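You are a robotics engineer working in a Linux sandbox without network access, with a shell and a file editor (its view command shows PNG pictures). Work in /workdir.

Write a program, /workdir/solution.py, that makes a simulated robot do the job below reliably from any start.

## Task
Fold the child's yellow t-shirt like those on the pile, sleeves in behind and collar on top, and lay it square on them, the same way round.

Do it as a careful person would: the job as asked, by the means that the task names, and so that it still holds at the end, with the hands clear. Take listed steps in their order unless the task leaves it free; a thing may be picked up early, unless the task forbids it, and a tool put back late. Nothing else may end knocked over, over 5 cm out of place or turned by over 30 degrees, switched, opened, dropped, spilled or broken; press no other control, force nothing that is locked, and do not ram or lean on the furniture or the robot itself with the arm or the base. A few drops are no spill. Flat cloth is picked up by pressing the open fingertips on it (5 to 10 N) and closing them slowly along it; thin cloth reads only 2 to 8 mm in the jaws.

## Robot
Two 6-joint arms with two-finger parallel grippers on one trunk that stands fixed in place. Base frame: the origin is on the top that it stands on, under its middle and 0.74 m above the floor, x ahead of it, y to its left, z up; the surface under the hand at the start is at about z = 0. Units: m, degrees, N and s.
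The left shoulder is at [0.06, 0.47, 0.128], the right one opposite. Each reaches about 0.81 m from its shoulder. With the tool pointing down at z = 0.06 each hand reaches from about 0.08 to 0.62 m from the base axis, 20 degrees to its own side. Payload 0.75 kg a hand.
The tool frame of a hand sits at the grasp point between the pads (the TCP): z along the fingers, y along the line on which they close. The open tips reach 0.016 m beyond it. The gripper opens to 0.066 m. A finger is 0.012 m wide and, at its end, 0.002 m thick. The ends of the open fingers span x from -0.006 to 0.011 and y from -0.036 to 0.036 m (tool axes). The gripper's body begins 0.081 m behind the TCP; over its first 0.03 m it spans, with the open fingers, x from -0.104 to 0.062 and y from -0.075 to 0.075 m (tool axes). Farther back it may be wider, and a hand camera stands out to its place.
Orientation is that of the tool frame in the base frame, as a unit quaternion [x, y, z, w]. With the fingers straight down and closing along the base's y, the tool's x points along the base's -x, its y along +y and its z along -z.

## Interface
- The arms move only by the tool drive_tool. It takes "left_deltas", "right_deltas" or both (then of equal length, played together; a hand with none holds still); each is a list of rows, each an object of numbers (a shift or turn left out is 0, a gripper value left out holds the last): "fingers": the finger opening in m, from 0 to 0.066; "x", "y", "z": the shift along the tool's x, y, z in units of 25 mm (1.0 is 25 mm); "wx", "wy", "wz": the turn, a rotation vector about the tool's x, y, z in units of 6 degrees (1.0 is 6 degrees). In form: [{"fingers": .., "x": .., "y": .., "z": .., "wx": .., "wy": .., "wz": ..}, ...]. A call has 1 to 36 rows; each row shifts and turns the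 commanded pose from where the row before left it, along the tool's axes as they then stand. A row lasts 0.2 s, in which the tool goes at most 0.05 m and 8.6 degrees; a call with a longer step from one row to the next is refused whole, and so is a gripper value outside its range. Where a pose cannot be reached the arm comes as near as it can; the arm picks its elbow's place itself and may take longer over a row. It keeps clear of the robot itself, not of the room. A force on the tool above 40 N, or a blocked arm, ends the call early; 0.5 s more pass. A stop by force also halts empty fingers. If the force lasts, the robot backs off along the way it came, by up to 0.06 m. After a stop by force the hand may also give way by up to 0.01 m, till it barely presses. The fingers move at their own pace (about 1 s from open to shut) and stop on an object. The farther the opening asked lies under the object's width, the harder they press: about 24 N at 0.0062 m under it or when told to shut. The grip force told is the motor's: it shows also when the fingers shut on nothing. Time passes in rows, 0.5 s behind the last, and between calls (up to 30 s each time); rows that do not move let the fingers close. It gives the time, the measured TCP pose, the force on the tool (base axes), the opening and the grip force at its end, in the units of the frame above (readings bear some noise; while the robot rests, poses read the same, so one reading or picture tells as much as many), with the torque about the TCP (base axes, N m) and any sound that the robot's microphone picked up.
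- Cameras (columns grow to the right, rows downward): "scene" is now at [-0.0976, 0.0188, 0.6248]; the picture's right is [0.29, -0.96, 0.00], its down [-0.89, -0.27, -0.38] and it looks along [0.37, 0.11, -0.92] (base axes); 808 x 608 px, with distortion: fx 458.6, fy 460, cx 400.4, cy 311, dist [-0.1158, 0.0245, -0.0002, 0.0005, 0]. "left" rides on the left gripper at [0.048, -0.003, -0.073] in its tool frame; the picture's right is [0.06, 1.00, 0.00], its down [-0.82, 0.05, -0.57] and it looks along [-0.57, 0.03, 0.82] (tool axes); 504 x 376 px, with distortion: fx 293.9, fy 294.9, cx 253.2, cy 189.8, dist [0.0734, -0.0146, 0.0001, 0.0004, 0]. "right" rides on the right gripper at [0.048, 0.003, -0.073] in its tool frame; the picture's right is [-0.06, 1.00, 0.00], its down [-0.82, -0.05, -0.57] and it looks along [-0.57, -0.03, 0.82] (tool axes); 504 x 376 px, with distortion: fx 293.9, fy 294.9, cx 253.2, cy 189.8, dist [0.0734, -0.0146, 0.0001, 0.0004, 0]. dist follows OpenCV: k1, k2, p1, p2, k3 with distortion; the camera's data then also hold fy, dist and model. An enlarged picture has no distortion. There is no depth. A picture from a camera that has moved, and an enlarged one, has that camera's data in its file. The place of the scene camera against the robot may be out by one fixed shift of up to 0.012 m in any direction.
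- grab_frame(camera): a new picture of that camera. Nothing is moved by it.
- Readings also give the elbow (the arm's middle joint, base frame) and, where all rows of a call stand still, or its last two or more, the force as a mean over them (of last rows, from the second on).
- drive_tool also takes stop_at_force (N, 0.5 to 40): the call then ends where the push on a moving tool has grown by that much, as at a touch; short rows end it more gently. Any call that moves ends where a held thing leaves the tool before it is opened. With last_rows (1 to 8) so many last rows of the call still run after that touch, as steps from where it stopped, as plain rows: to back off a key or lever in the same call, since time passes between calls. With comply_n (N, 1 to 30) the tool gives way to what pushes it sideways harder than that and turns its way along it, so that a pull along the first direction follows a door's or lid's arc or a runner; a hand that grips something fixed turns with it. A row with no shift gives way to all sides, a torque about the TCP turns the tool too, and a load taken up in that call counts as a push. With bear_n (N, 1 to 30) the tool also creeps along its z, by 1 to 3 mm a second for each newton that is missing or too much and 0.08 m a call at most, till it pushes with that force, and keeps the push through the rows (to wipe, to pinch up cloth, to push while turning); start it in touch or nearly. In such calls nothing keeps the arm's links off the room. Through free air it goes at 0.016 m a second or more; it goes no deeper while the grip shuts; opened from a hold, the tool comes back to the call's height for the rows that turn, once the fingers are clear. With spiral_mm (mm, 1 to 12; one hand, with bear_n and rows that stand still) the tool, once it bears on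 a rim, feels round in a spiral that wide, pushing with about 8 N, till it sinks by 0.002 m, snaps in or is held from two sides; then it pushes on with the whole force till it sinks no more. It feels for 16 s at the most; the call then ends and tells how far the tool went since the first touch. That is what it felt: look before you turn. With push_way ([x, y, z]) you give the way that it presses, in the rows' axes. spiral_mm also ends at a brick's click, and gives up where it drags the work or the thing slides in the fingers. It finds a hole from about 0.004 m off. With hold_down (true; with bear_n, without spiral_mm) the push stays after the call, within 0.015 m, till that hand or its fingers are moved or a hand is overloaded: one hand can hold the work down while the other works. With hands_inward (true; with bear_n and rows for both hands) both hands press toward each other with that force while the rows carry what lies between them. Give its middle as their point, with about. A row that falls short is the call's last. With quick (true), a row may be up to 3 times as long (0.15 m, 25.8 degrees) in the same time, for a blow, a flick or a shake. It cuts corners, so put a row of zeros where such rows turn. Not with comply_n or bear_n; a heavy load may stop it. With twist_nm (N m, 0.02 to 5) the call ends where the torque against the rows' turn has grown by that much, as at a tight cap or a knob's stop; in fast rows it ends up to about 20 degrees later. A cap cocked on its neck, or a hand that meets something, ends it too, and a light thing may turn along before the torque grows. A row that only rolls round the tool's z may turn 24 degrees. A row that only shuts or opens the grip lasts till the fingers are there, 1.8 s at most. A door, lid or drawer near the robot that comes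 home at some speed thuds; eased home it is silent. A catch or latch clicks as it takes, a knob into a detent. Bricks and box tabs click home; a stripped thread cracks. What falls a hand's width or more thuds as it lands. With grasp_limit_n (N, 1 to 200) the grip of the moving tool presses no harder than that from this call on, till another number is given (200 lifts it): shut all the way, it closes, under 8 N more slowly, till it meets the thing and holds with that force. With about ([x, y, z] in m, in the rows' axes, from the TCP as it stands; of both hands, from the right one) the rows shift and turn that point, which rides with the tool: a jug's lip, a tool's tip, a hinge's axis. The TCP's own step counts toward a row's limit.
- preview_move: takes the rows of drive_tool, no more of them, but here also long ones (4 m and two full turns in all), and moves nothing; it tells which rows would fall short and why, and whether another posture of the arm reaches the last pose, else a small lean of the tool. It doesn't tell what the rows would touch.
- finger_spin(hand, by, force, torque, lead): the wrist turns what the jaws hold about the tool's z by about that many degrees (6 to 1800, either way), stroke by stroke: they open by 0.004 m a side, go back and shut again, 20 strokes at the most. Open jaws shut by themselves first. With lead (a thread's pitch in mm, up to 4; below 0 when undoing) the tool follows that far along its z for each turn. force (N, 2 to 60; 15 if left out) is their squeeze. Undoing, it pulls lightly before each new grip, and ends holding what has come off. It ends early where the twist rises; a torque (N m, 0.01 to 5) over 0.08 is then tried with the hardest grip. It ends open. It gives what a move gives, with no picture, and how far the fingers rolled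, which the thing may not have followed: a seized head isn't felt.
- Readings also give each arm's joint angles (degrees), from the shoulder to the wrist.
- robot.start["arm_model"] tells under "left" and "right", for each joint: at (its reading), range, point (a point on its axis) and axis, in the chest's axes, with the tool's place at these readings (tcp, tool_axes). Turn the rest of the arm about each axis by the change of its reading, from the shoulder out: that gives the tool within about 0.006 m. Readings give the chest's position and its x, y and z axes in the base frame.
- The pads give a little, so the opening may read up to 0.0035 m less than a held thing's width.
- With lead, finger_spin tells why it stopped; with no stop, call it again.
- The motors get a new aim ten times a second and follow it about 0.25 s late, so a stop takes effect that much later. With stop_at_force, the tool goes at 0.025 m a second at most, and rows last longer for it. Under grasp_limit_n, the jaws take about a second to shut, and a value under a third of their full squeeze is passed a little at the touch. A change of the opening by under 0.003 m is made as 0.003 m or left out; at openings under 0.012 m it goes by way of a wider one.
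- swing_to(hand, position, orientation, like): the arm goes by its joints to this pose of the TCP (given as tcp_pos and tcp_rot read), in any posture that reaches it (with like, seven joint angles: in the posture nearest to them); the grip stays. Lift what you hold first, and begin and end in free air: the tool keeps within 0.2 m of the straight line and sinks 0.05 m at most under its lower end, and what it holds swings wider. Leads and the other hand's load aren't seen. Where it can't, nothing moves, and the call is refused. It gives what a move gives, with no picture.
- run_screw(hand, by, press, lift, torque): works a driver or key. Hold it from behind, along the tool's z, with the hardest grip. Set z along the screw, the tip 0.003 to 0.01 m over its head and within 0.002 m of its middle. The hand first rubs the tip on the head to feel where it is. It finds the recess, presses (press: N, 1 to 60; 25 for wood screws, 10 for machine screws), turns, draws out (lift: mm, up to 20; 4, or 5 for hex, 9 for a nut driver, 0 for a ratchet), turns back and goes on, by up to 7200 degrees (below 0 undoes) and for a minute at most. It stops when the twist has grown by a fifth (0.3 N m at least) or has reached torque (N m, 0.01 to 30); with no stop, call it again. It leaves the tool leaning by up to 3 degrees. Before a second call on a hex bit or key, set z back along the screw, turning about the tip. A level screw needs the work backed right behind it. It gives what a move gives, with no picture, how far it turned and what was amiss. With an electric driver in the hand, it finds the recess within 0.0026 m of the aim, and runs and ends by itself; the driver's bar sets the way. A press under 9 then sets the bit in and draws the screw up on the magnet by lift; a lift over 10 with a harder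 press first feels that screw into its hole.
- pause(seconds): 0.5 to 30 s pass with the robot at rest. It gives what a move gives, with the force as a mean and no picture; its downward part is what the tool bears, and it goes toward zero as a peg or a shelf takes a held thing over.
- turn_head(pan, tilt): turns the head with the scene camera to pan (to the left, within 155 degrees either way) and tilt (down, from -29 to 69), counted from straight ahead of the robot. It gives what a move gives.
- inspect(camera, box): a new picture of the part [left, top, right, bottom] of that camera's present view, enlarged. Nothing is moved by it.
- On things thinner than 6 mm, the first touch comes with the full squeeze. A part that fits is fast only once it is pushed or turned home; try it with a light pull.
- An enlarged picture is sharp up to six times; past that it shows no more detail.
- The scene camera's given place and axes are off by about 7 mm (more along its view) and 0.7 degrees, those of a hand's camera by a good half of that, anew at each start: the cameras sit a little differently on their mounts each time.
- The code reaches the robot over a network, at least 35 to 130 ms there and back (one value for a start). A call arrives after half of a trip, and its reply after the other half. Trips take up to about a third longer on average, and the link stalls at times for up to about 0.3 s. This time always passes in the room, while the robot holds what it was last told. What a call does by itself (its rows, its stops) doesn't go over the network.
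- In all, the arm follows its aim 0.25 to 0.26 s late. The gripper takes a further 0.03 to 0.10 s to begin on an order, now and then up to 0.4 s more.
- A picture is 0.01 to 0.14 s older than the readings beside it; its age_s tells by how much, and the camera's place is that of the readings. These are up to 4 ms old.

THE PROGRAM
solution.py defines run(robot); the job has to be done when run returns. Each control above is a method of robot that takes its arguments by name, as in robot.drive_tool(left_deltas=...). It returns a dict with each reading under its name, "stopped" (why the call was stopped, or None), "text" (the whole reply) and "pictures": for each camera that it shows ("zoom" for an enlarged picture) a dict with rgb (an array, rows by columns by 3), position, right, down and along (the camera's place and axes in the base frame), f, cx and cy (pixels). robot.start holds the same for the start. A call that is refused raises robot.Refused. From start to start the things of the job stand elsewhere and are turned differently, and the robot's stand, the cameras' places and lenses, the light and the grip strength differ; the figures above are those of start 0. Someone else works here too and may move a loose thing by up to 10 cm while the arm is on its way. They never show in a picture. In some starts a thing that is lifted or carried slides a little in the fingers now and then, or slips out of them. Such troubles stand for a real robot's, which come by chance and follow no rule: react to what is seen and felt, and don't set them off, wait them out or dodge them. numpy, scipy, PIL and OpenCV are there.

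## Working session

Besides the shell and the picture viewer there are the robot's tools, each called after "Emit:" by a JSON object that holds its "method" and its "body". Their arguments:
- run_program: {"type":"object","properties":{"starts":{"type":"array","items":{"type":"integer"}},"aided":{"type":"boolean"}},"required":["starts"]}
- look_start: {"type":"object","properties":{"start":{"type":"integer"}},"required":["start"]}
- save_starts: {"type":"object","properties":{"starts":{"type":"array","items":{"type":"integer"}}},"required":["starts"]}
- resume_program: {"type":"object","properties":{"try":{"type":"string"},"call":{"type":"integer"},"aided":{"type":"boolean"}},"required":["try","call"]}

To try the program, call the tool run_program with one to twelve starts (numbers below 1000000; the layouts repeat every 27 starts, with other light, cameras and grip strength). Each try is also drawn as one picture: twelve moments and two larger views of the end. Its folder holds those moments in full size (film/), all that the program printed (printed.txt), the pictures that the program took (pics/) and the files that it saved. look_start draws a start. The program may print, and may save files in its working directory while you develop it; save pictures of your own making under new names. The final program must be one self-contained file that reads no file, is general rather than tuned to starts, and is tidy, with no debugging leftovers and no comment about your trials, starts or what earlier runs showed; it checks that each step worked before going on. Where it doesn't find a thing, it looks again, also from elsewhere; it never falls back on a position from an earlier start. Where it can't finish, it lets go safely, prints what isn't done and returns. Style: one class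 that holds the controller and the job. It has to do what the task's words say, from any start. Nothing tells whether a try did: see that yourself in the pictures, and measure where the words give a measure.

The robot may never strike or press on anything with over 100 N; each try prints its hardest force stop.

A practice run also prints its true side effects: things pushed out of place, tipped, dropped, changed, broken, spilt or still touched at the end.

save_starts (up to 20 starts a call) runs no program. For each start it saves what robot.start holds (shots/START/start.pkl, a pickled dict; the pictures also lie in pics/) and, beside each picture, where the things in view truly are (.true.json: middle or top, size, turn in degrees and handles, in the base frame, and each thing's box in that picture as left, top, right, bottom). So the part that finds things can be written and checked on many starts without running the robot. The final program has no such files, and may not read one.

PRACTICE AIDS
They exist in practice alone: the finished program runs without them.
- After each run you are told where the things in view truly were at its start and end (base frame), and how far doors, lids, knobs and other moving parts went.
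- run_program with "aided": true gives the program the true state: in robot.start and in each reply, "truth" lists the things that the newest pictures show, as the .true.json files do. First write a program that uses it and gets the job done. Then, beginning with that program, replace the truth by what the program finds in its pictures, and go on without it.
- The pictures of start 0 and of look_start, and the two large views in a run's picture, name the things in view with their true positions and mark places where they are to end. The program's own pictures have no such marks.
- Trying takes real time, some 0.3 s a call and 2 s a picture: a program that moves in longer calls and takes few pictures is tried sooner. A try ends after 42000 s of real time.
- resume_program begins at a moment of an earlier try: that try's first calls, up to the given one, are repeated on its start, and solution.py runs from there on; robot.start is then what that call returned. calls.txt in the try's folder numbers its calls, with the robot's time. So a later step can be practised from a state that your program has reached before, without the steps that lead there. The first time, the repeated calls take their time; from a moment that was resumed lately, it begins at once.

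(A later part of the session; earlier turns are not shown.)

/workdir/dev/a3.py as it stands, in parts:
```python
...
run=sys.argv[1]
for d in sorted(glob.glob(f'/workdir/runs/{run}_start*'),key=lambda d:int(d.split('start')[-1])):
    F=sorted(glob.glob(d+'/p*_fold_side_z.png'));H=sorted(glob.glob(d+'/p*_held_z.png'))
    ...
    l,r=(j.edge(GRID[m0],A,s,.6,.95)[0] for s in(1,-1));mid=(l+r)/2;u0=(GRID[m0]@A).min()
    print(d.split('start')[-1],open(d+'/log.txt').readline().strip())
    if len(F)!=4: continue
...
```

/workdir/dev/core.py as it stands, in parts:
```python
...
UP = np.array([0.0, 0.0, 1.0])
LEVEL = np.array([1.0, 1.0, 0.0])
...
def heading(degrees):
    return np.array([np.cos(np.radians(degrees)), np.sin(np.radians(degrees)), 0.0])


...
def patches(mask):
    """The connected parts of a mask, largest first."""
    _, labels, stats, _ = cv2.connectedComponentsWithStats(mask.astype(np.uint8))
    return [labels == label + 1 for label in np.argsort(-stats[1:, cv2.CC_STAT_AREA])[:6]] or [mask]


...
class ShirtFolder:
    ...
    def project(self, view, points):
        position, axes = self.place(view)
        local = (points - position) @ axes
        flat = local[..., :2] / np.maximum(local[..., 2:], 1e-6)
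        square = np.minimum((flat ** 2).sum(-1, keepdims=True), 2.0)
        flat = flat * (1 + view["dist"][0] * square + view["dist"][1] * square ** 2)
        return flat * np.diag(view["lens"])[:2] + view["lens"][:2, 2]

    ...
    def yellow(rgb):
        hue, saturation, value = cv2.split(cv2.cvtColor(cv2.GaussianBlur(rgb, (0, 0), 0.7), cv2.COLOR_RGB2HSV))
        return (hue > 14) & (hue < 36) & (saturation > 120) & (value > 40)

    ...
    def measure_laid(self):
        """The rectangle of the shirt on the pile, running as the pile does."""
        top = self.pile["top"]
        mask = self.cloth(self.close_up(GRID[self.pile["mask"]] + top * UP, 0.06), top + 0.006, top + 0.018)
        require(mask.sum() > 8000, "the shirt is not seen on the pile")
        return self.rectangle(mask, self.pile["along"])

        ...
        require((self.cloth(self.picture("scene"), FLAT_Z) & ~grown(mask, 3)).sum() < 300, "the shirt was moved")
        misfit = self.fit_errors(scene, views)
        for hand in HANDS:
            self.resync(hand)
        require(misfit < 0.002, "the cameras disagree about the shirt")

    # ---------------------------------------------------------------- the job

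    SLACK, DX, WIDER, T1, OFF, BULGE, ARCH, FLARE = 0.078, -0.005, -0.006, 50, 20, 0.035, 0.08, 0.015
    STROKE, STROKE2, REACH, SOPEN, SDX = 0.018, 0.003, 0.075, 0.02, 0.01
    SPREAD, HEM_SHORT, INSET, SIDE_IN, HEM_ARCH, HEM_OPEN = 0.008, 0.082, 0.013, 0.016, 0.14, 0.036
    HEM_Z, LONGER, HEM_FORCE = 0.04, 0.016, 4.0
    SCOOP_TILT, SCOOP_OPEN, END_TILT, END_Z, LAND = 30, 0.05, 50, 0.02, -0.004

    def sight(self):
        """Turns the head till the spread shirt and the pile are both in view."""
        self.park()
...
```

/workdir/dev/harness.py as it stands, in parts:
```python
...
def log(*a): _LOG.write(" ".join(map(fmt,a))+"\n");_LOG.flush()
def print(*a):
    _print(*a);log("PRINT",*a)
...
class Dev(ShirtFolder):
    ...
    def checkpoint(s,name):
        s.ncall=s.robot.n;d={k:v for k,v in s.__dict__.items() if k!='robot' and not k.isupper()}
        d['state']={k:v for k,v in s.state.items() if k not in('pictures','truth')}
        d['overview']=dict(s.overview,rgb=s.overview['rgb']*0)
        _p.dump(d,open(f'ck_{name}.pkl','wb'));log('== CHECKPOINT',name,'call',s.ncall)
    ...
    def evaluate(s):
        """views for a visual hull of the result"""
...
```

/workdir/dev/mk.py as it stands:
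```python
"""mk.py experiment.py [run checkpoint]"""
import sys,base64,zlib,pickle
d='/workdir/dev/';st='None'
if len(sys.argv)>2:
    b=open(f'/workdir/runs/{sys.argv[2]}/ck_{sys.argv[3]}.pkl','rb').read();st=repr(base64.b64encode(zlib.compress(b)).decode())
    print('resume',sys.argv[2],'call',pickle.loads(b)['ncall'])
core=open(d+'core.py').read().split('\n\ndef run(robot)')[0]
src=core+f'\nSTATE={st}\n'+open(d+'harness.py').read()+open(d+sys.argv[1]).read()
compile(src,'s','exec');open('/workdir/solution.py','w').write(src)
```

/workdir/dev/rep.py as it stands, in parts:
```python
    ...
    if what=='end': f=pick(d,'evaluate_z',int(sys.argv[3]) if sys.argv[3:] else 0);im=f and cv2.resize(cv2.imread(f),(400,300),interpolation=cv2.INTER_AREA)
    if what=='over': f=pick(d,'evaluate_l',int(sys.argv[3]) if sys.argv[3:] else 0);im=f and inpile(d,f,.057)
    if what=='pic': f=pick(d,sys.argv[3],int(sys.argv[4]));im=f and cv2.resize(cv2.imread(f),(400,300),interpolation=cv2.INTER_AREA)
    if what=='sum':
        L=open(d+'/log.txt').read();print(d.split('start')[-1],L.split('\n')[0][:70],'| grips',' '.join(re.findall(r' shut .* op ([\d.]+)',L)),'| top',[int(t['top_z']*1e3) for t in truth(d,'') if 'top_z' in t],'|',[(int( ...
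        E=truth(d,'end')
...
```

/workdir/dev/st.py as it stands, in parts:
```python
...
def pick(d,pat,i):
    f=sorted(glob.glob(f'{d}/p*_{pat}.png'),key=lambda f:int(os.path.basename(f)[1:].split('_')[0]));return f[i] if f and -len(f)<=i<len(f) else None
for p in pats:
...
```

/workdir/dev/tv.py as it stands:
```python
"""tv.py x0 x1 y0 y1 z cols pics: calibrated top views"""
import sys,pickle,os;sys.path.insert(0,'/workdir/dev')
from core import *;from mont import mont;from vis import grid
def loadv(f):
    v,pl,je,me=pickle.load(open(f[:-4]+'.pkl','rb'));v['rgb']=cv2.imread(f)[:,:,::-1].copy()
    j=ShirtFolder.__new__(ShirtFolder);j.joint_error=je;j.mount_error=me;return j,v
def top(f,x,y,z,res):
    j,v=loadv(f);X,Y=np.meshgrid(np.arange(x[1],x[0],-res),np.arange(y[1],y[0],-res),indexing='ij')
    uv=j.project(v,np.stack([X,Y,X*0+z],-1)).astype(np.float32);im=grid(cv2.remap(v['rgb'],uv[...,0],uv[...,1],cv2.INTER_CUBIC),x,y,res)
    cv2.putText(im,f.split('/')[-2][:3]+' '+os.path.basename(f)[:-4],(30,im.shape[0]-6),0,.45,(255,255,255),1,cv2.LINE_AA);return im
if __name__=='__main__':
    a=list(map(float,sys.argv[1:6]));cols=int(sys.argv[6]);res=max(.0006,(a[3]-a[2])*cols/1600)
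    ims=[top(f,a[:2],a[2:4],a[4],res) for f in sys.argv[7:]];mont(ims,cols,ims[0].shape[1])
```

View /workdir/m_pack.png

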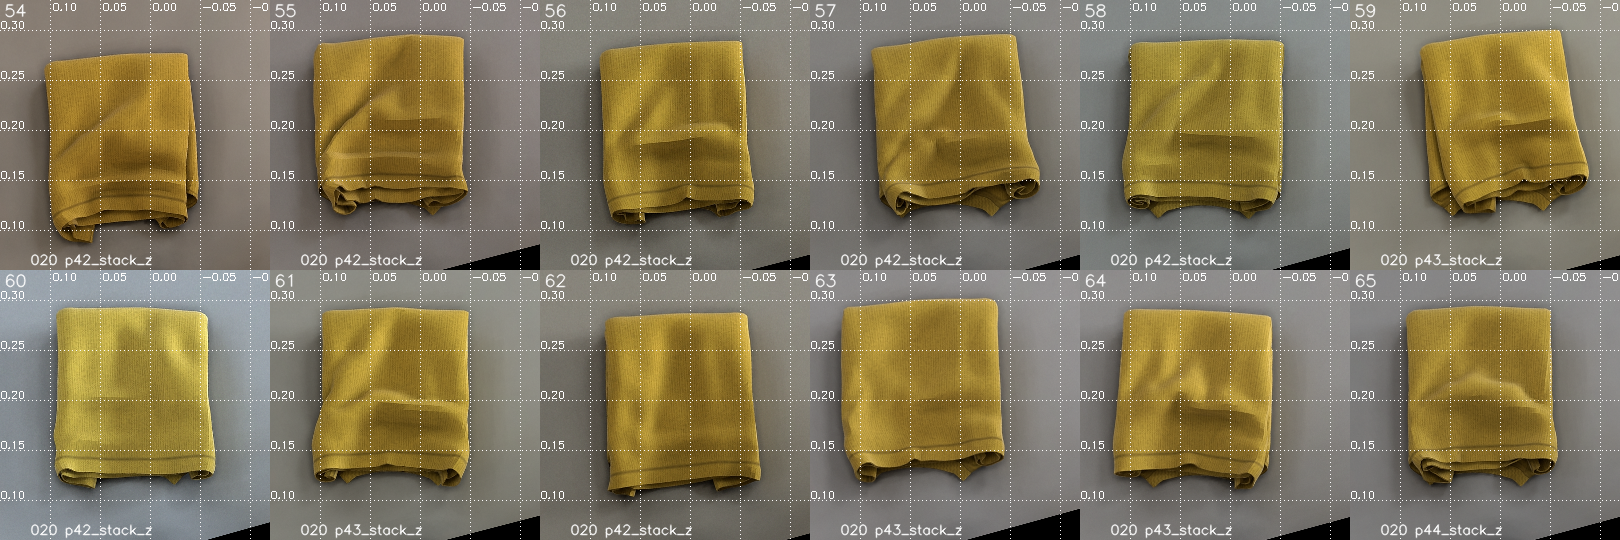

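View /workdir/m_over.png

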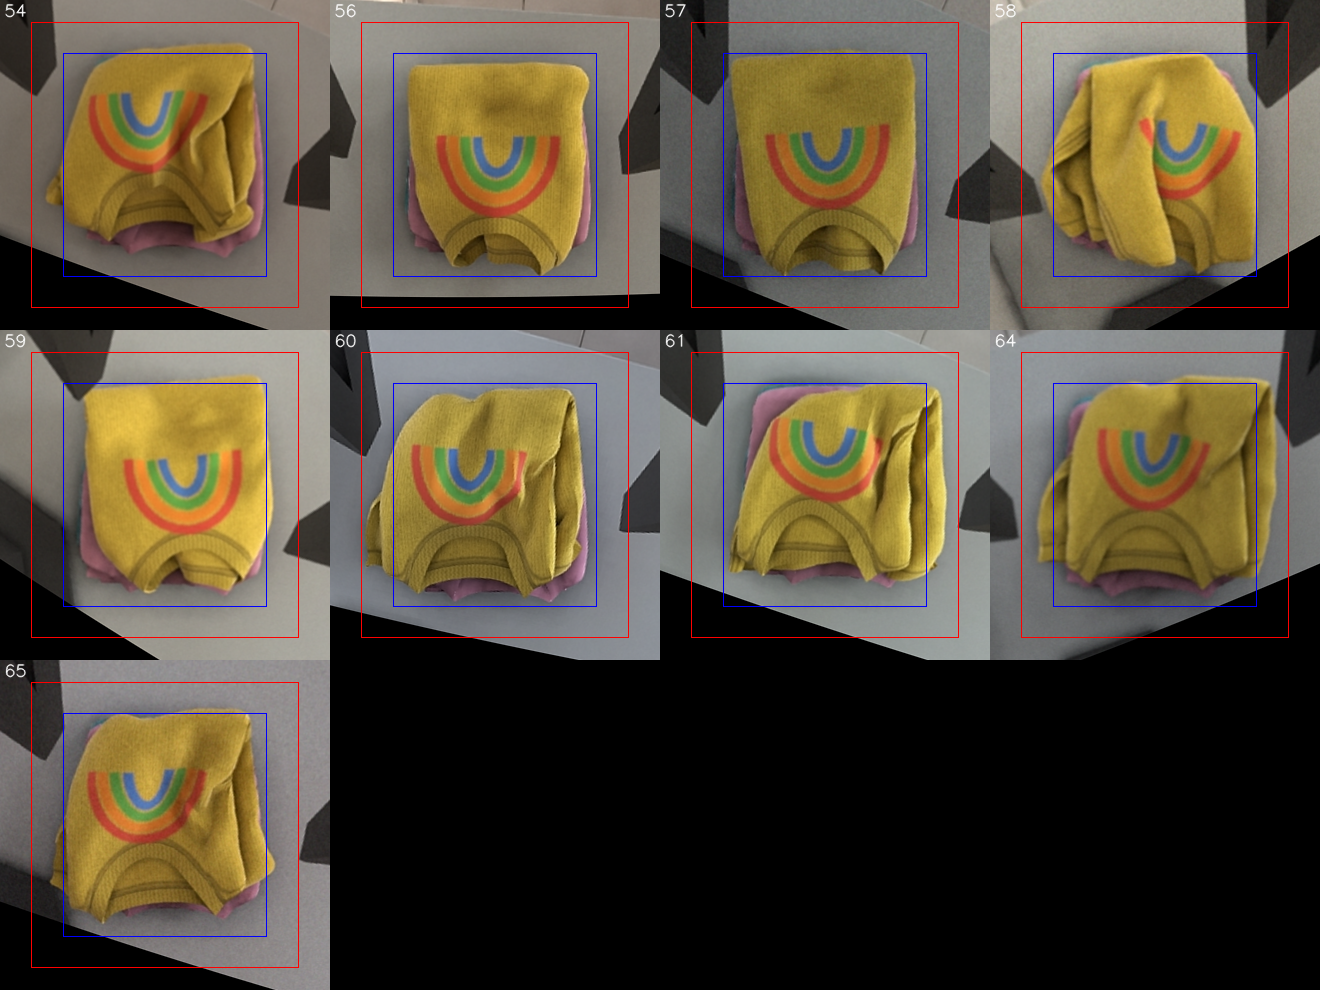

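```bash
cd /workdir/dev && cat > q.py <<'E'
"""q.py runs..: neatness figures from the overhead picture"""
import sys,glob,re,ast
from tv import *
def pick(d,pat,i):
    f=sorted(glob.glob(f'{d}/p*_{pat}.png'),key=lambda f:int(os.path.basename(f)[1:].split('_')[0]));return f[i] if f and -len(f)<=i<len(f) else None
def truth(d,tag): return [ast.literal_eval(l.split(' ',2)[2]) for l in open(d+'/log.txt') if l.startswith('TRUTH '+tag)]
for run in sys.argv[1:]:
  for d in sorted(glob.glob(f'/workdir/runs/{run}_start*'),key=lambda d:int(d.split('start')[-1])):
    f=pick(d,'evaluate_l',0);L=open(d+'/log.txt').read()
    if not f: print(run,d.split('start')[-1],'FAIL',re.findall('PRINT (.*)',L));continue
    E=truth(d,'end');T=[t for t in E if 'pink' in t['name']][0];Y=[t for t in E if 'yellow' in t['name']][0]
    j,v=loadv(f);A=heading(T['yaw']-90);B=np.cross(UP,A);c=np.array(T['centre'])*LEVEL
    g=(np.arange(300)-150)*.001;P=c+g[:,None,None]*A+g[None,:,None]*B+.057*UP;uv=j.project(v,P).astype(np.float32)
    m=cv2.remap(j.yellow(v['rgb']).astype(np.uint8)*255,uv[...,0],uv[...,1],cv2.INTER_LINEAR)>127;m=binary_fill_holes(patches(m)[0])
    p=np.argwhere(m)-150;(_,sz,an)=cv2.minAreaRect(p.astype(np.float32));an=(an+45)%90-45
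    u0,u1=p[:,0].min(),p[:,0].max();w=[int(np.ptp(p[p[:,0]==u,1])) for u in(u0+35,(u0+u1)//2,u1-18)]
    nk=((np.array(Y['neck'])-c)@B)*1e3-(p[:,1].min()+p[:,1].max())/2
    ops=re.findall(r' take_pack .* op ([\d.]+)',L);pk=re.findall(r'FOLDED length=(\S+) width=(\S+).* ang=(\S+)',L)[1]
    print(run,d.split('start')[-1],f"rect {max(sz):.0f}x{min(sz):.0f} ang {an:.0f} fill {m.sum()/sz[0]/sz[1]:.2f} w {w} edges u {u0+89},{u1-89} v {p[:,1].min()+81},{p[:,1].max()-81} neck {nk:.0f} top {Y['top_z']*1e3:.0f} op {'>'.join(ops[:2])} |",re.sub(r"['{} ]|SCOOP_","",L.split('\n')[0])[:60],'BACKOUT'*L.count('BACKOUT'),'>>'*L.count('>>'))
E
python3 q.py 018 019 020 | cut -c1-150
```

```text
018 0 rect 178x158 ang 4 fill 0.88 w [156, 151, 140] edges u 12,16 v -2,-7 neck -4 top 78 op 5.0>3.6 | PAT:pat  
018 1 rect 186x170 ang 13 fill 0.82 w [147, 159, 108] edges u -10,8 v -3,2 neck -12 top 77 op 7.0>5.1 | SPREAD:0.012,PAT:spread  
018 2 rect 180x157 ang 11 fill 0.89 w [150, 156, 125] edges u 0,7 v -5,-1 neck 3 top 79 op 6.3>3.6 | INSET:0.007,STROKE:0.017,PAT:pat  
018 3 rect 177x154 ang 7 fill 0.87 w [147, 151, 124] edges u -2,1 v 0,-6 neck 2 top 81 op 7.7>3.5 | SPREAD:0.012,INSET:0.007,STROKE:0.021,PAT:spread  
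018 4 rect 185x162 ang 0 fill 0.83 w [154, 162, 111] edges u 6,13 v -1,-1 neck -7 top 78 op 5.6>5.3 | SIDE_IN:0.01,SOPEN:0.04,SDX:0.015  
018 5 rect 175x147 ang -1 fill 0.89 w [136, 146, 140] edges u 1,-1 v 5,-10 neck 9 top 83 op 6.8>5.0 | HEM_ARCH:0.1,SOPEN:0.04,SDX:0.015  
018 6 rect 184x161 ang 8 fill 0.83 w [145, 147, 112] edges u 2,13 v -2,2 neck -18 top 79 op 7.0>5.3 | HEM_ARCH:0.1,SPREAD:0.012,SIDE_IN:0.01,SDX:0.02 
018 7 rect 181x144 ang 2 fill 0.88 w [126, 141, 143] edges u -3,2 v 0,-16 neck 2 top 82 op 6.2>5.1 | HEM_ARCH:0.17,SDX:0.02,STROKE:0.017  
018 8 rect 175x148 ang 0 fill 0.90 w [134, 144, 147] edges u 1,-2 v 3,-11 neck 2 top 86 op 4.7>3.9 | WIDER:-0.008,PAT:pat  
018 9 rect 187x145 ang 8 fill 0.87 w [135, 140, 125] edges u -7,9 v 7,-4 neck -7 top 78 op 6.6>3.6 | WIDER:-0.008,FLARE:0.02,SIDE_IN:0.01,INSET:0.007,
018 10 rect 179x149 ang 5 fill 0.89 w [136, 146, 128] edges u -3,3 v 5,-7 neck -12 top 80 op 7.6>6.1 | FLARE:0.02,OPEN:0.06,TILT:20  
018 11 rect 174x144 ang 2 fill 0.88 w [127, 139, 137] edges u 1,-4 v 7,-10 neck -6 top 77 op 7.4>4.8 | FLARE:0.02,OPEN:0.06,TILT:40  
019 27 rect 176x145 ang -2 fill 0.90 w [135, 141, 139] edges u 12,8 v 2,-12 neck 13 top 80 op 7.3>5.5 | 1INSET:0.018,HEM_SHORT:0.087[0.3111,0.1684,0.2
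019 28 rect 191x151 ang 3 fill 0.79 w [149, 135, 94] edges u -15,0 v 12,-1 neck 20 top 85 op 6.2>3.4 | 13INSET:0.018,HEM_SHORT:0.087[0.3119,0.1674,0.2
019 29 rect 181x141 ang 5 fill 0.92 w [134, 139, 138] edges u 8,13 v 5,-9 neck -9 top 76 op 7.0>5.0 | 13INSET:0.018,HEM_SHORT:0.087[0.3171,0.1572,0.28
019 30 rect 176x150 ang 0 fill 0.90 w [140, 149, 144] edges u 5,3 v 5,-7 neck 4 top 80 op 5.1>4.0 | 6INSET:0.023,HEM_SHORT:0.092[0.3731,0.1858,0.2043]
019 31 rect 181x153 ang -1 fill 0.87 w [146, 151, 128] edges u -1,2 v 4,-5 neck -5 top 76 op 7.3>3.4 | 3HEM_Z:0.05[0.3232,0.1422,0.2508]/workdir/runs/
019 32 rect 180x138 ang 1 fill 0.87 w [136, 132, 107] edges u 5,8 v 5,-19 neck 3 top 83 op 6.7>3.6 | 4[0.3678,0.1967,0.2043]/workdir/runs/019_start32 
019 33 rect 191x158 ang 3 fill 0.86 w [139, 156, 136] edges u -5,9 v 4,0 neck -11 top 86 op 4.3>4.2 | 0[0.3765,0.2418,0.2046]/workdir/runs/019_start33
019 34 rect 186x147 ang 14 fill 0.87 w [139, 148, 84] edges u 14,28 v -14,-7 neck -9 top 80 op 6.2>3.4 | 5INSET:0.018,HEM_SHORT:0.087[0.4023,0.2438,0.
019 35 rect 170x158 ang -3 fill 0.86 w [136, 152, 142] edges u 3,-5 v 3,-1 neck 6 top 86 op 7.4>4.7 | 10INSET:0.023,HEM_SHORT:0.092[0.3257,0.1367,0.26
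019 36 rect 188x159 ang 5 fill 0.85 w [137, 157, 142] edges u -6,9 v 4,1 neck -2 top 79 op 4.4>3.2 | 5INSET:0.018,HEM_SHORT:0.087[0.3573,0.215,0.2045]
019 37 rect 179x137 ang -1 fill 0.88 w [129, 136, 122] edges u -2,0 v 12,-12 neck -1 top 79 op 6.6>4.2 | 12[0.3837,0.1636,0.2038]/workdir/runs/019_sta
019 38 rect 182x146 ang 6 fill 0.89 w [130, 139, 146] edges u 0,8 v 8,-5 neck 3 top 78 op 6.3>3.4 | 5INSET:0.018,HEM_SHORT:0.087[0.3611,0.2092,0.2045]
020 54 rect 167x158 ang 0 fill 0.79 w [159, 149, 122] edges u 28,8 v 9,14 neck -5 top 97 op 8.2>7.0 | ST:10,SO:0.04  
020 55 FAIL ['Stopped: the shirt is not seen on the pile. Not done: laying it square on the pile.']
020 56 rect 169x144 ang -3 fill 0.86 w [116, 134, 143] edges u 2,-7 v 7,-11 neck 10 top 82 op 9.1>7.7 | SIDE:False,OPEN:0.066,TILT:20  
020 57 rect 178x145 ang 1 fill 0.87 w [119, 135, 144] edges u 2,3 v 10,-7 neck -6 top 79 op 5.9>5.1 | SIDE:False,OPEN:0.066,TILT:35  
020 58 rect 175x171 ang 0 fill 0.78 w [152, 166, 107] edges u 3,0 v 0,9 neck 1 top 100 op 3.5>3.1 | SIDE:False,OPEN:0.035,TILT:30  
020 59 rect 169x146 ang 4 fill 0.89 w [127, 144, 143] edges u 13,6 v -4,-16 neck -4 top 89 op 8.8>8.3 | SIDE:False,OPEN:0.06,TILT:10  
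020 60 rect 171x164 ang 0 fill 0.81 w [168, 158, 124] edges u 9,-5 v 13,22 neck 0 top 89 op 6.5>6.0 |   
020 61 rect 168x157 ang -3 fill 0.77 w [166, 155, 116] edges u 22,0 v -13,-5 neck 21 top 90 op 9.0>8.1 | ST:20  
020 62 FAIL ['Stopped: the shirt is not seen on the pile. Not done: laying it square on the pile.']
020 63 FAIL ["Stopped: the place is out of the arm's reach. Not done: laying it square on the pile."]
020 64 rect 186x168 ang -4 fill 0.82 w [178, 177, 139] edges u 15,5 v -14,12 neck 7 top 94 op 6.9>6.4 | ST:20,SO:0.045  
020 65 rect 179x163 ang 4 fill 0.78 w [168, 152, 121] edges u 13,3 v -5,11 neck 5 top 92 op 7.4>7.0 | ST:30,SO:0.05,SIN:0.016  
```

```bash
cd /workdir/dev && cat > base.py <<'E'
class X(Dev):
    def note(s,*a): log(*a)
    def fold_side(s,side):
        s.checkpoint('open' if side>0 else 'one');super().fold_side(side)
    def fold_in_half(s):
        s.checkpoint('two');super().fold_in_half()
    def stack(s):
        s.checkpoint('half');super().stack();s.measure_laid();s.checkpoint('laid');s.evaluate()
def run(robot):
    import os
    s=X(robot);v=V[int(os.getcwd().split('start')[-1].split('_')[0])%27%len(V)];log(v);s.__dict__.update(v);s.run()
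E
sed -i 's/0.078, -0.005, -0.006, 50, 20, 0.035, 0.08, 0.015/0.078, -0.005, 0.0, 50, 20, 0.035, 0.08, 0.015/' core.py
cat base.py > h6.py; cat >> h6.py <<'E'
V=[dict(SCOOP_OPEN=o,SCOOP_TILT=t,LAND=l) for o,t in((.056,22),(.06,30),(.066,30),(.066,42),(.056,32),(.062,22)) for l in(-.004,-.022)]
E
python3 mk.py h6.py
```

```text
(no output)
```

Emit:
{"method": "run_program", "body": {"starts": [81,82,83,84,85,86,87,88,89,90,91,92], "aided": true}}

```text
start 81: the program ran to its end; ended at 179 s after 137 calls; force stops 0; side effects: none; picture: runs/021_start81/film.png
truly, at the start (base frame, m): yellow t-shirt middle [0.241, 0.02, 0.002], its own corners (two of the hem, then the upper outer ends) [[0.423, 0.155, 0.002], [0.424, -0.114, 0.005], [0.154, -0.189, 0.003], [0.153, 0.229, 0.003]], the middle of its top edge [0.081, 0.02, 0.002], 100% lying open; folded pink t-shirt middle [0.295, 0.366, 0.03], turned 113.0 degrees; folded teal t-shirt middle [0.295, 0.369, 0.01], turned 110.0 degrees
truly, at the end (base frame, m): yellow t-shirt middle [0.31, 0.371, 0.056], its own corners (two of the hem, then the upper outer ends) [[0.262, 0.283, 0.049], [0.211, 0.403, 0.056], [0.324, 0.315, 0.062], [0.27, 0.406, 0.062]], the middle of its top edge [0.235, 0.333, 0.042], 26% lying open; folded pink t-shirt middle [0.295, 0.366, 0.03], turned 113.0 degrees; folded teal t-shirt middle [0.295, 0.369, 0.01], turned 110.0 degrees
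The shirt lies folded on the pile.

start 82: the program ran to its end; ended at 196 s after 139 calls; force stops 0; side effects: none; picture: runs/021_start82/film.png
truly, at the start (base frame, m): yellow t-shirt middle [0.241, 0.02, 0.002], its own corners (two of the hem, then the upper outer ends) [[0.423, 0.155, 0.002], [0.424, -0.114, 0.005], [0.154, -0.189, 0.003], [0.153, 0.229, 0.003]], the middle of its top edge [0.081, 0.02, 0.002], 100% lying open; folded pink t-shirt middle [0.255, 0.354, 0.03], turned 64.0 degrees; folded teal t-shirt middle [0.262, 0.363, 0.01], turned 62.0 degrees
truly, at the end (base frame, m): yellow t-shirt middle [0.263, 0.346, 0.056], its own corners (two of the hem, then the upper outer ends) [[0.167, 0.343, 0.042], [0.206, 0.451, 0.042], [0.253, 0.31, 0.059], [0.266, 0.387, 0.058]], the middle of its top edge [0.183, 0.379, 0.049], 28% lying open; folded pink t-shirt middle [0.255, 0.354, 0.03], turned 64.0 degrees; folded teal t-shirt middle [0.262, 0.363, 0.01], turned 62.0 degrees
The shirt lies folded on the pile.

start 83: the program ran to its end; ended at 187 s after 143 calls; force stops 0; side effects: none; picture: runs/021_start83/film.png
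truly, at the start (base frame, m): yellow t-shirt middle [0.241, 0.02, 0.002], its own corners (two of the hem, then the upper outer ends) [[0.424, 0.155, 0.002], [0.423, -0.114, 0.005], [0.154, -0.189, 0.003], [0.154, 0.229, 0.003]], the middle of its top edge [0.081, 0.02, 0.002], 100% lying open; folded pink t-shirt middle [0.312, 0.305, 0.03], turned 93.0 degrees; folded teal t-shirt middle [0.313, 0.313, 0.01], turned 91.0 degrees
truly, at the end (base frame, m): yellow t-shirt middle [0.325, 0.304, 0.056], its own corners (two of the hem, then the upper outer ends) [[0.234, 0.258, 0.042], [0.241, 0.371, 0.043], [0.317, 0.263, 0.063], [0.317, 0.345, 0.062]], the middle of its top edge [0.238, 0.291, 0.044], 28% lying open; folded pink t-shirt middle [0.312, 0.305, 0.03], turned 93.0 degrees; folded teal t-shirt middle [0.313, 0.313, 0.01], turned 91.0 degrees
The shirt lies folded on the pile.

start 84: the program ran to its end; ended at 191 s after 149 calls; force stops 0; side effects: none; picture: runs/021_start84/film.png
truly, at the start (base frame, m): yellow t-shirt middle [0.241, 0.02, 0.002], its own corners (two of the hem, then the upper outer ends) [[0.423, 0.155, 0.002], [0.424, -0.114, 0.005], [0.154, -0.189, 0.003], [0.153, 0.229, 0.003]], the middle of its top edge [0.081, 0.02, 0.002], 100% lying open; folded pink t-shirt middle [0.28, 0.391, 0.03], turned 115.0 degrees; folded teal t-shirt middle [0.279, 0.394, 0.01], turned 112.0 degrees
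truly, at the end (base frame, m): yellow t-shirt middle [0.295, 0.396, 0.055], its own corners (two of the hem, then the upper outer ends) [[0.222, 0.33, 0.042], [0.18, 0.428, 0.056], [0.306, 0.357, 0.064], [0.27, 0.43, 0.053]], the middle of its top edge [0.217, 0.353, 0.051], 28% lying open; folded pink t-shirt middle [0.28, 0.391, 0.03], turned 115.0 degrees; folded teal t-shirt middle [0.279, 0.394, 0.01], turned 112.0 degrees
The shirt lies folded on the pile.

start 85: the program ran to its end; ended at 187 s after 138 calls; force stops 0; side effects: none; picture: runs/021_start85/film.png
truly, at the start (base frame, m): yellow t-shirt middle [0.241, 0.02, 0.002], its own corners (two of the hem, then the upper outer ends) [[0.424, 0.155, 0.002], [0.423, -0.114, 0.005], [0.154, -0.189, 0.003], [0.154, 0.229, 0.003]], the middle of its top edge [0.081, 0.02, 0.002], 100% lying open; folded pink t-shirt middle [0.275, 0.416, 0.03], turned 65.0 degrees; folded teal t-shirt middle [0.282, 0.425, 0.01], turned 62.0 degrees
truly, at the end (base frame, m): yellow t-shirt middle [0.289, 0.405, 0.057], its own corners (two of the hem, then the upper outer ends) [[0.198, 0.4, 0.042], [0.237, 0.481, 0.042], [0.266, 0.366, 0.056], [0.29, 0.45, 0.07]], the middle of its top edge [0.211, 0.433, 0.042], 26% lying open; folded pink t-shirt middle [0.275, 0.416, 0.03], turned 65.0 degrees; folded teal t-shirt middle [0.282, 0.425, 0.01], turned 62.0 degrees
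The shirt lies folded on the pile.

start 86: the program ran to its end; ended at 194 s after 138 calls; force stops 0; side effects: none; picture: runs/021_start86/film.png
truly, at the start (base frame, m): yellow t-shirt middle [0.241, 0.02, 0.002], its own corners (two of the hem, then the upper outer ends) [[0.424, 0.155, 0.002], [0.423, -0.114, 0.005], [0.154, -0.189, 0.003], [0.154, 0.229, 0.003]], the middle of its top edge [0.081, 0.02, 0.002], 100% lying open; folded pink t-shirt middle [0.247, 0.363, 0.03], turned 126.0 degrees; folded teal t-shirt middle [0.246, 0.374, 0.01], turned 123.0 degrees
truly, at the end (base frame, m): yellow t-shirt middle [0.262, 0.373, 0.057], its own corners (two of the hem, then the upper outer ends) [[0.202, 0.304, 0.042], [0.15, 0.372, 0.054], [0.288, 0.326, 0.062], [0.235, 0.404, 0.059]], the middle of its top edge [0.183, 0.331, 0.05], 26% lying open; folded pink t-shirt middle [0.247, 0.363, 0.03], turned 126.0 degrees; folded teal t-shirt middle [0.246, 0.374, 0.01], turned 123.0 degrees
The shirt lies folded on the pile.

start 87: the program ran to its end; ended at 185 s after 138 calls; force stops 0; side effects: none; picture: runs/021_start87/film.png
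truly, at the start (base frame, m): yellow t-shirt middle [0.241, 0.02, 0.002], its own corners (two of the hem, then the upper outer ends) [[0.423, 0.155, 0.002], [0.424, -0.114, 0.005], [0.154, -0.189, 0.003], [0.153, 0.229, 0.003]], the middle of its top edge [0.081, 0.02, 0.002], 100% lying open; folded pink t-shirt middle [0.298, 0.396, 0.03], turned 106.0 degrees; folded teal t-shirt middle [0.298, 0.399, 0.01], turned 103.0 degrees
truly, at the end (base frame, m): yellow t-shirt middle [0.316, 0.4, 0.057], its own corners (two of the hem, then the upper outer ends) [[0.239, 0.367, 0.045], [0.255, 0.419, 0.042], [0.313, 0.359, 0.063], [0.282, 0.425, 0.065]], the middle of its top edge [0.232, 0.363, 0.059], 27% lying open; folded pink t-shirt middle [0.298, 0.396, 0.03], turned 106.0 degrees; folded teal t-shirt middle [0.298, 0.399, 0.01], turned 103.0 degrees
The shirt lies folded on the pile.

start 88: the program ran to its end; ended at 193 s after 141 calls; force stops 0; side effects: none; picture: runs/021_start88/film.png
truly, at the start (base frame, m): yellow t-shirt middle [0.241, 0.02, 0.002], its own corners (two of the hem, then the upper outer ends) [[0.424, 0.155, 0.002], [0.423, -0.114, 0.005], [0.154, -0.189, 0.003], [0.154, 0.229, 0.003]], the middle of its top edge [0.081, 0.02, 0.002], 100% lying open; folded pink t-shirt middle [0.306, 0.344, 0.03], turned 112.0 degrees; folded teal t-shirt middle [0.306, 0.347, 0.01], turned 109.0 degrees
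truly, at the end (base frame, m): yellow t-shirt middle [0.321, 0.348, 0.055], its own corners (two of the hem, then the upper outer ends) [[0.254, 0.261, 0.042], [0.203, 0.387, 0.049], [0.329, 0.311, 0.066], [0.293, 0.384, 0.054]], the middle of its top edge [0.234, 0.323, 0.05], 28% lying open; folded pink t-shirt middle [0.306, 0.344, 0.03], turned 112.0 degrees; folded teal t-shirt middle [0.306, 0.347, 0.01], turned 109.0 degrees
The shirt lies folded on the pile.

start 89: the program ran to its end; ended at 189 s after 141 calls; force stops 0; side effects: child tee is still touched; picture: runs/021_start89/film.png
truly, at the start (base frame, m): yellow t-shirt middle [0.241, 0.02, 0.002], its own corners (two of the hem, then the upper outer ends) [[0.424, 0.155, 0.002], [0.423, -0.114, 0.005], [0.154, -0.189, 0.003], [0.154, 0.229, 0.003]], the middle of its top edge [0.081, 0.02, 0.002], 100% lying open; folded pink t-shirt middle [0.237, 0.358, 0.03], turned 66.0 degrees; folded teal t-shirt middle [0.244, 0.368, 0.01], turned 64.0 degrees
truly, at the end (base frame, m): yellow t-shirt middle [0.248, 0.356, 0.059], its own corners (two of the hem, then the upper outer ends) [[0.173, 0.386, 0.042], [0.202, 0.425, 0.044], [0.23, 0.309, 0.044], [0.243, 0.4, 0.066]], the middle of its top edge [0.157, 0.374, 0.05], 26% lying open; folded pink t-shirt middle [0.237, 0.358, 0.03], turned 66.0 degrees; folded teal t-shirt middle [0.244, 0.368, 0.01], turned 64.0 degrees
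The shirt lies folded on the pile.

start 90: the program ran to its end; ended at 179 s after 137 calls; force stops 0; side effects: none; picture: runs/021_start90/film.png
truly, at the start (base frame, m): yellow t-shirt middle [0.241, 0.02, 0.002], its own corners (two of the hem, then the upper outer ends) [[0.423, 0.155, 0.002], [0.424, -0.114, 0.005], [0.154, -0.189, 0.003], [0.153, 0.229, 0.003]], the middle of its top edge [0.081, 0.02, 0.002], 100% lying open; folded pink t-shirt middle [0.264, 0.353, 0.03], turned 60.0 degrees; folded teal t-shirt middle [0.272, 0.359, 0.01], turned 58.0 degrees
truly, at the end (base frame, m): yellow t-shirt middle [0.273, 0.347, 0.058], its own corners (two of the hem, then the upper outer ends) [[0.186, 0.371, 0.047], [0.229, 0.419, 0.046], [0.247, 0.321, 0.065], [0.278, 0.387, 0.052]], the middle of its top edge [0.195, 0.388, 0.057], 27% lying open; folded pink t-shirt middle [0.264, 0.353, 0.03], turned 60.0 degrees; folded teal t-shirt middle [0.272, 0.359, 0.01], turned 58.0 degrees
The shirt lies folded on the pile.

start 91: the program ran to its end; ended at 178 s after 134 calls; force stops 0; side effects: none; picture: runs/021_start91/film.png
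truly, at the start (base frame, m): yellow t-shirt middle [0.241, 0.02, 0.002], its own corners (two of the hem, then the upper outer ends) [[0.424, 0.155, 0.002], [0.423, -0.114, 0.005], [0.154, -0.189, 0.003], [0.154, 0.229, 0.003]], the middle of its top edge [0.081, 0.02, 0.002], 100% lying open; folded pink t-shirt middle [0.279, 0.386, 0.03], turned 71.0 degrees; folded teal t-shirt middle [0.285, 0.399, 0.01], turned 68.0 degrees
truly, at the end (base frame, m): yellow t-shirt middle [0.289, 0.384, 0.056], its own corners (two of the hem, then the upper outer ends) [[0.21, 0.39, 0.042], [0.225, 0.465, 0.05], [0.272, 0.339, 0.06], [0.303, 0.43, 0.059]], the middle of its top edge [0.203, 0.415, 0.053], 25% lying open; folded pink t-shirt middle [0.279, 0.386, 0.03], turned 71.0 degrees; folded teal t-shirt middle [0.285, 0.399, 0.01], turned 68.0 degrees
The shirt lies folded on the pile.

start 92: the program ran to its end; ended at 181 s after 138 calls; force stops 0; side effects: none; picture: runs/021_start92/film.png
truly, at the start (base frame, m): yellow t-shirt middle [0.241, 0.02, 0.002], its own corners (two of the hem, then the upper outer ends) [[0.423, 0.155, 0.002], [0.424, -0.114, 0.005], [0.154, -0.189, 0.003], [0.153, 0.229, 0.003]], the middle of its top edge [0.081, 0.02, 0.002], 100% lying open; folded pink t-shirt middle [0.259, 0.346, 0.03], turned 111.0 degrees; folded teal t-shirt middle [0.259, 0.35, 0.01], turned 108.0 degrees
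truly, at the end (base frame, m): yellow t-shirt middle [0.274, 0.352, 0.056], its own corners (two of the hem, then the upper outer ends) [[0.217, 0.278, 0.045], [0.172, 0.372, 0.05], [0.289, 0.31, 0.062], [0.238, 0.382, 0.057]], the middle of its top edge [0.192, 0.322, 0.042], 27% lying open; folded pink t-shirt middle [0.259, 0.346, 0.03], turned 111.0 degrees; folded teal t-shirt middle [0.259, 0.35, 0.01], turned 108.0 degrees
The shirt lies folded on the pile.
```

```bash
cd /workdir/dev; python3 q.py 021 | cut -c1-160; grep -h -m1 FOLDED ../runs/021_*/log.txt | cut -d' ' -f3 | tr '\n' ' '; python3 rep.py 021 over 0; grep -E "^#|>>" ../runs/021_start89/log.txt | tail -12 | cut -c1-150; cat ../runs/021_start89/printed.txt | head
```

```text
021 81 rect 179x153 ang 8 fill 0.87 w [147, 146, 143] edges u 5,14 v 0,-5 neck -4 top 78 op 6.2>3.9 | OPEN:0.056,TILT:22,LAND:-0.004  
021 82 rect 187x158 ang -2 fill 0.83 w [150, 155, 102] edges u -6,1 v 0,-2 neck -8 top 77 op 7.0>6.1 | OPEN:0.056,TILT:22,LAND:-0.022  
021 83 rect 181x165 ang -4 fill 0.86 w [151, 163, 143] edges u -3,1 v 3,10 neck -17 top 79 op 5.8>5.4 | OPEN:0.06,TILT:30,LAND:-0.004  
021 84 rect 180x164 ang -1 fill 0.89 w [157, 161, 155] edges u 6,7 v 2,6 neck -12 top 75 op 7.3>6.2 | OPEN:0.06,TILT:30,LAND:-0.022  
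021 85 rect 176x153 ang 6 fill 0.84 w [126, 147, 137] edges u 3,7 v 4,-7 neck -10 top 79 op 6.4>6.0 | OPEN:0.066,TILT:30,LAND:-0.004  
021 86 rect 181x151 ang -3 fill 0.88 w [140, 148, 137] edges u 8,10 v -2,-8 neck 17 top 91 op 6.2>5.9 | OPEN:0.066,TILT:30,LAND:-0.022  
021 87 rect 180x153 ang 9 fill 0.89 w [148, 152, 117] edges u 1,10 v 0,2 neck -15 top 80 op 5.8>3.6 | OPEN:0.066,TILT:42,LAND:-0.004  
021 88 rect 181x159 ang -3 fill 0.88 w [146, 150, 156] edges u 12,11 v -8,-5 neck 14 top 76 op 7.0>5.2 | OPEN:0.066,TILT:42,LAND:-0.022  
021 89 rect 187x158 ang 17 fill 0.83 w [128, 151, 104] edges u -23,-1 v -1,1 neck -18 top 91 op 7.3>4.9 | OPEN:0.056,TILT:32,LAND:-0.004  
021 90 rect 183x151 ang 4 fill 0.87 w [137, 148, 129] edges u -2,6 v 12,2 neck -11 top 79 op 6.2>5.0 | OPEN:0.056,TILT:32,LAND:-0.022  
021 91 rect 179x148 ang -1 fill 0.88 w [132, 145, 141] edges u -5,-4 v 6,-8 neck 4 top 88 op 6.4>6.1 | OPEN:0.062,TILT:22,LAND:-0.004  
021 92 rect 184x157 ang 0 fill 0.88 w [142, 154, 151] edges u 4,10 v 0,-5 neck 4 top 77 op 6.1>5.8 | OPEN:0.062,TILT:22,LAND:-0.022  
width=0.1512 width=0.1623 width=0.1630 width=0.1633 width=0.1532 width=0.1520 width=0.1589 width=0.1548 width=0.1563 width=0.1625 width=0.1556 width=0.1575 #114 take_pack l t153 r846 [271  20   2] e [ 3 -1  6] F [6.3, -5.2, 12.6] op 7.3 
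#115 shut l t154 r875 [270  20   2] e [ 3 -1  6] F [7.4, -5.5, 11.9] op 7.3 
#116 take_pack l t157 r941 [177  11 215] e [-1  0 -5] F [3.6, -13.1, 4.7] op 4.9 
#117 bring_ove l t160 r1002 [248  69 236] e [-2 -1 -3] F [4.1, -10.9, 4.1] op 4.9 
#120 bring_ove l t164 r1063 [269 149 240] e [-1 -1  0] F [4.2, -9.1, 4.4] op 4.9 
#121 bring_ove l t167 r1111 [149 398 240] e [-2 -1  1] F [3.7, -3.8, 2.7] op 4.7 
#123 lay_packe l t170 r1182 [267 346  61] e [ 1 -2  2] F [-6.1, 2.9, 1.8] op 4.7 
#125 lay_packe l t172 r1210 [282 338  62] e [ 2 -2  3] F [-6.3, 2.5, 0.7] op 4.7 
#127 lay_packe l t173 r1235 [291 335  61] e [ 1 -2  2] F [-6.7, 3.8, 0.6] op 4.7 
#129 release l t175 r1254 [292 335  62] e [ 2 -1  3] F [-7.6, 2.6, 0.8] op 29.9 
#130 lay_packe l t176 r1265 [323 321  75] e [ 1 -2  1] F [-1.7, -0.9, -3.7] op 29.9 
#131 lay_packe l t178 r1278 [322 324 176] e [0 1 2] F [6.4, -2.1, 0.9] op 29.9 
The shirt lies folded on the pile.
```

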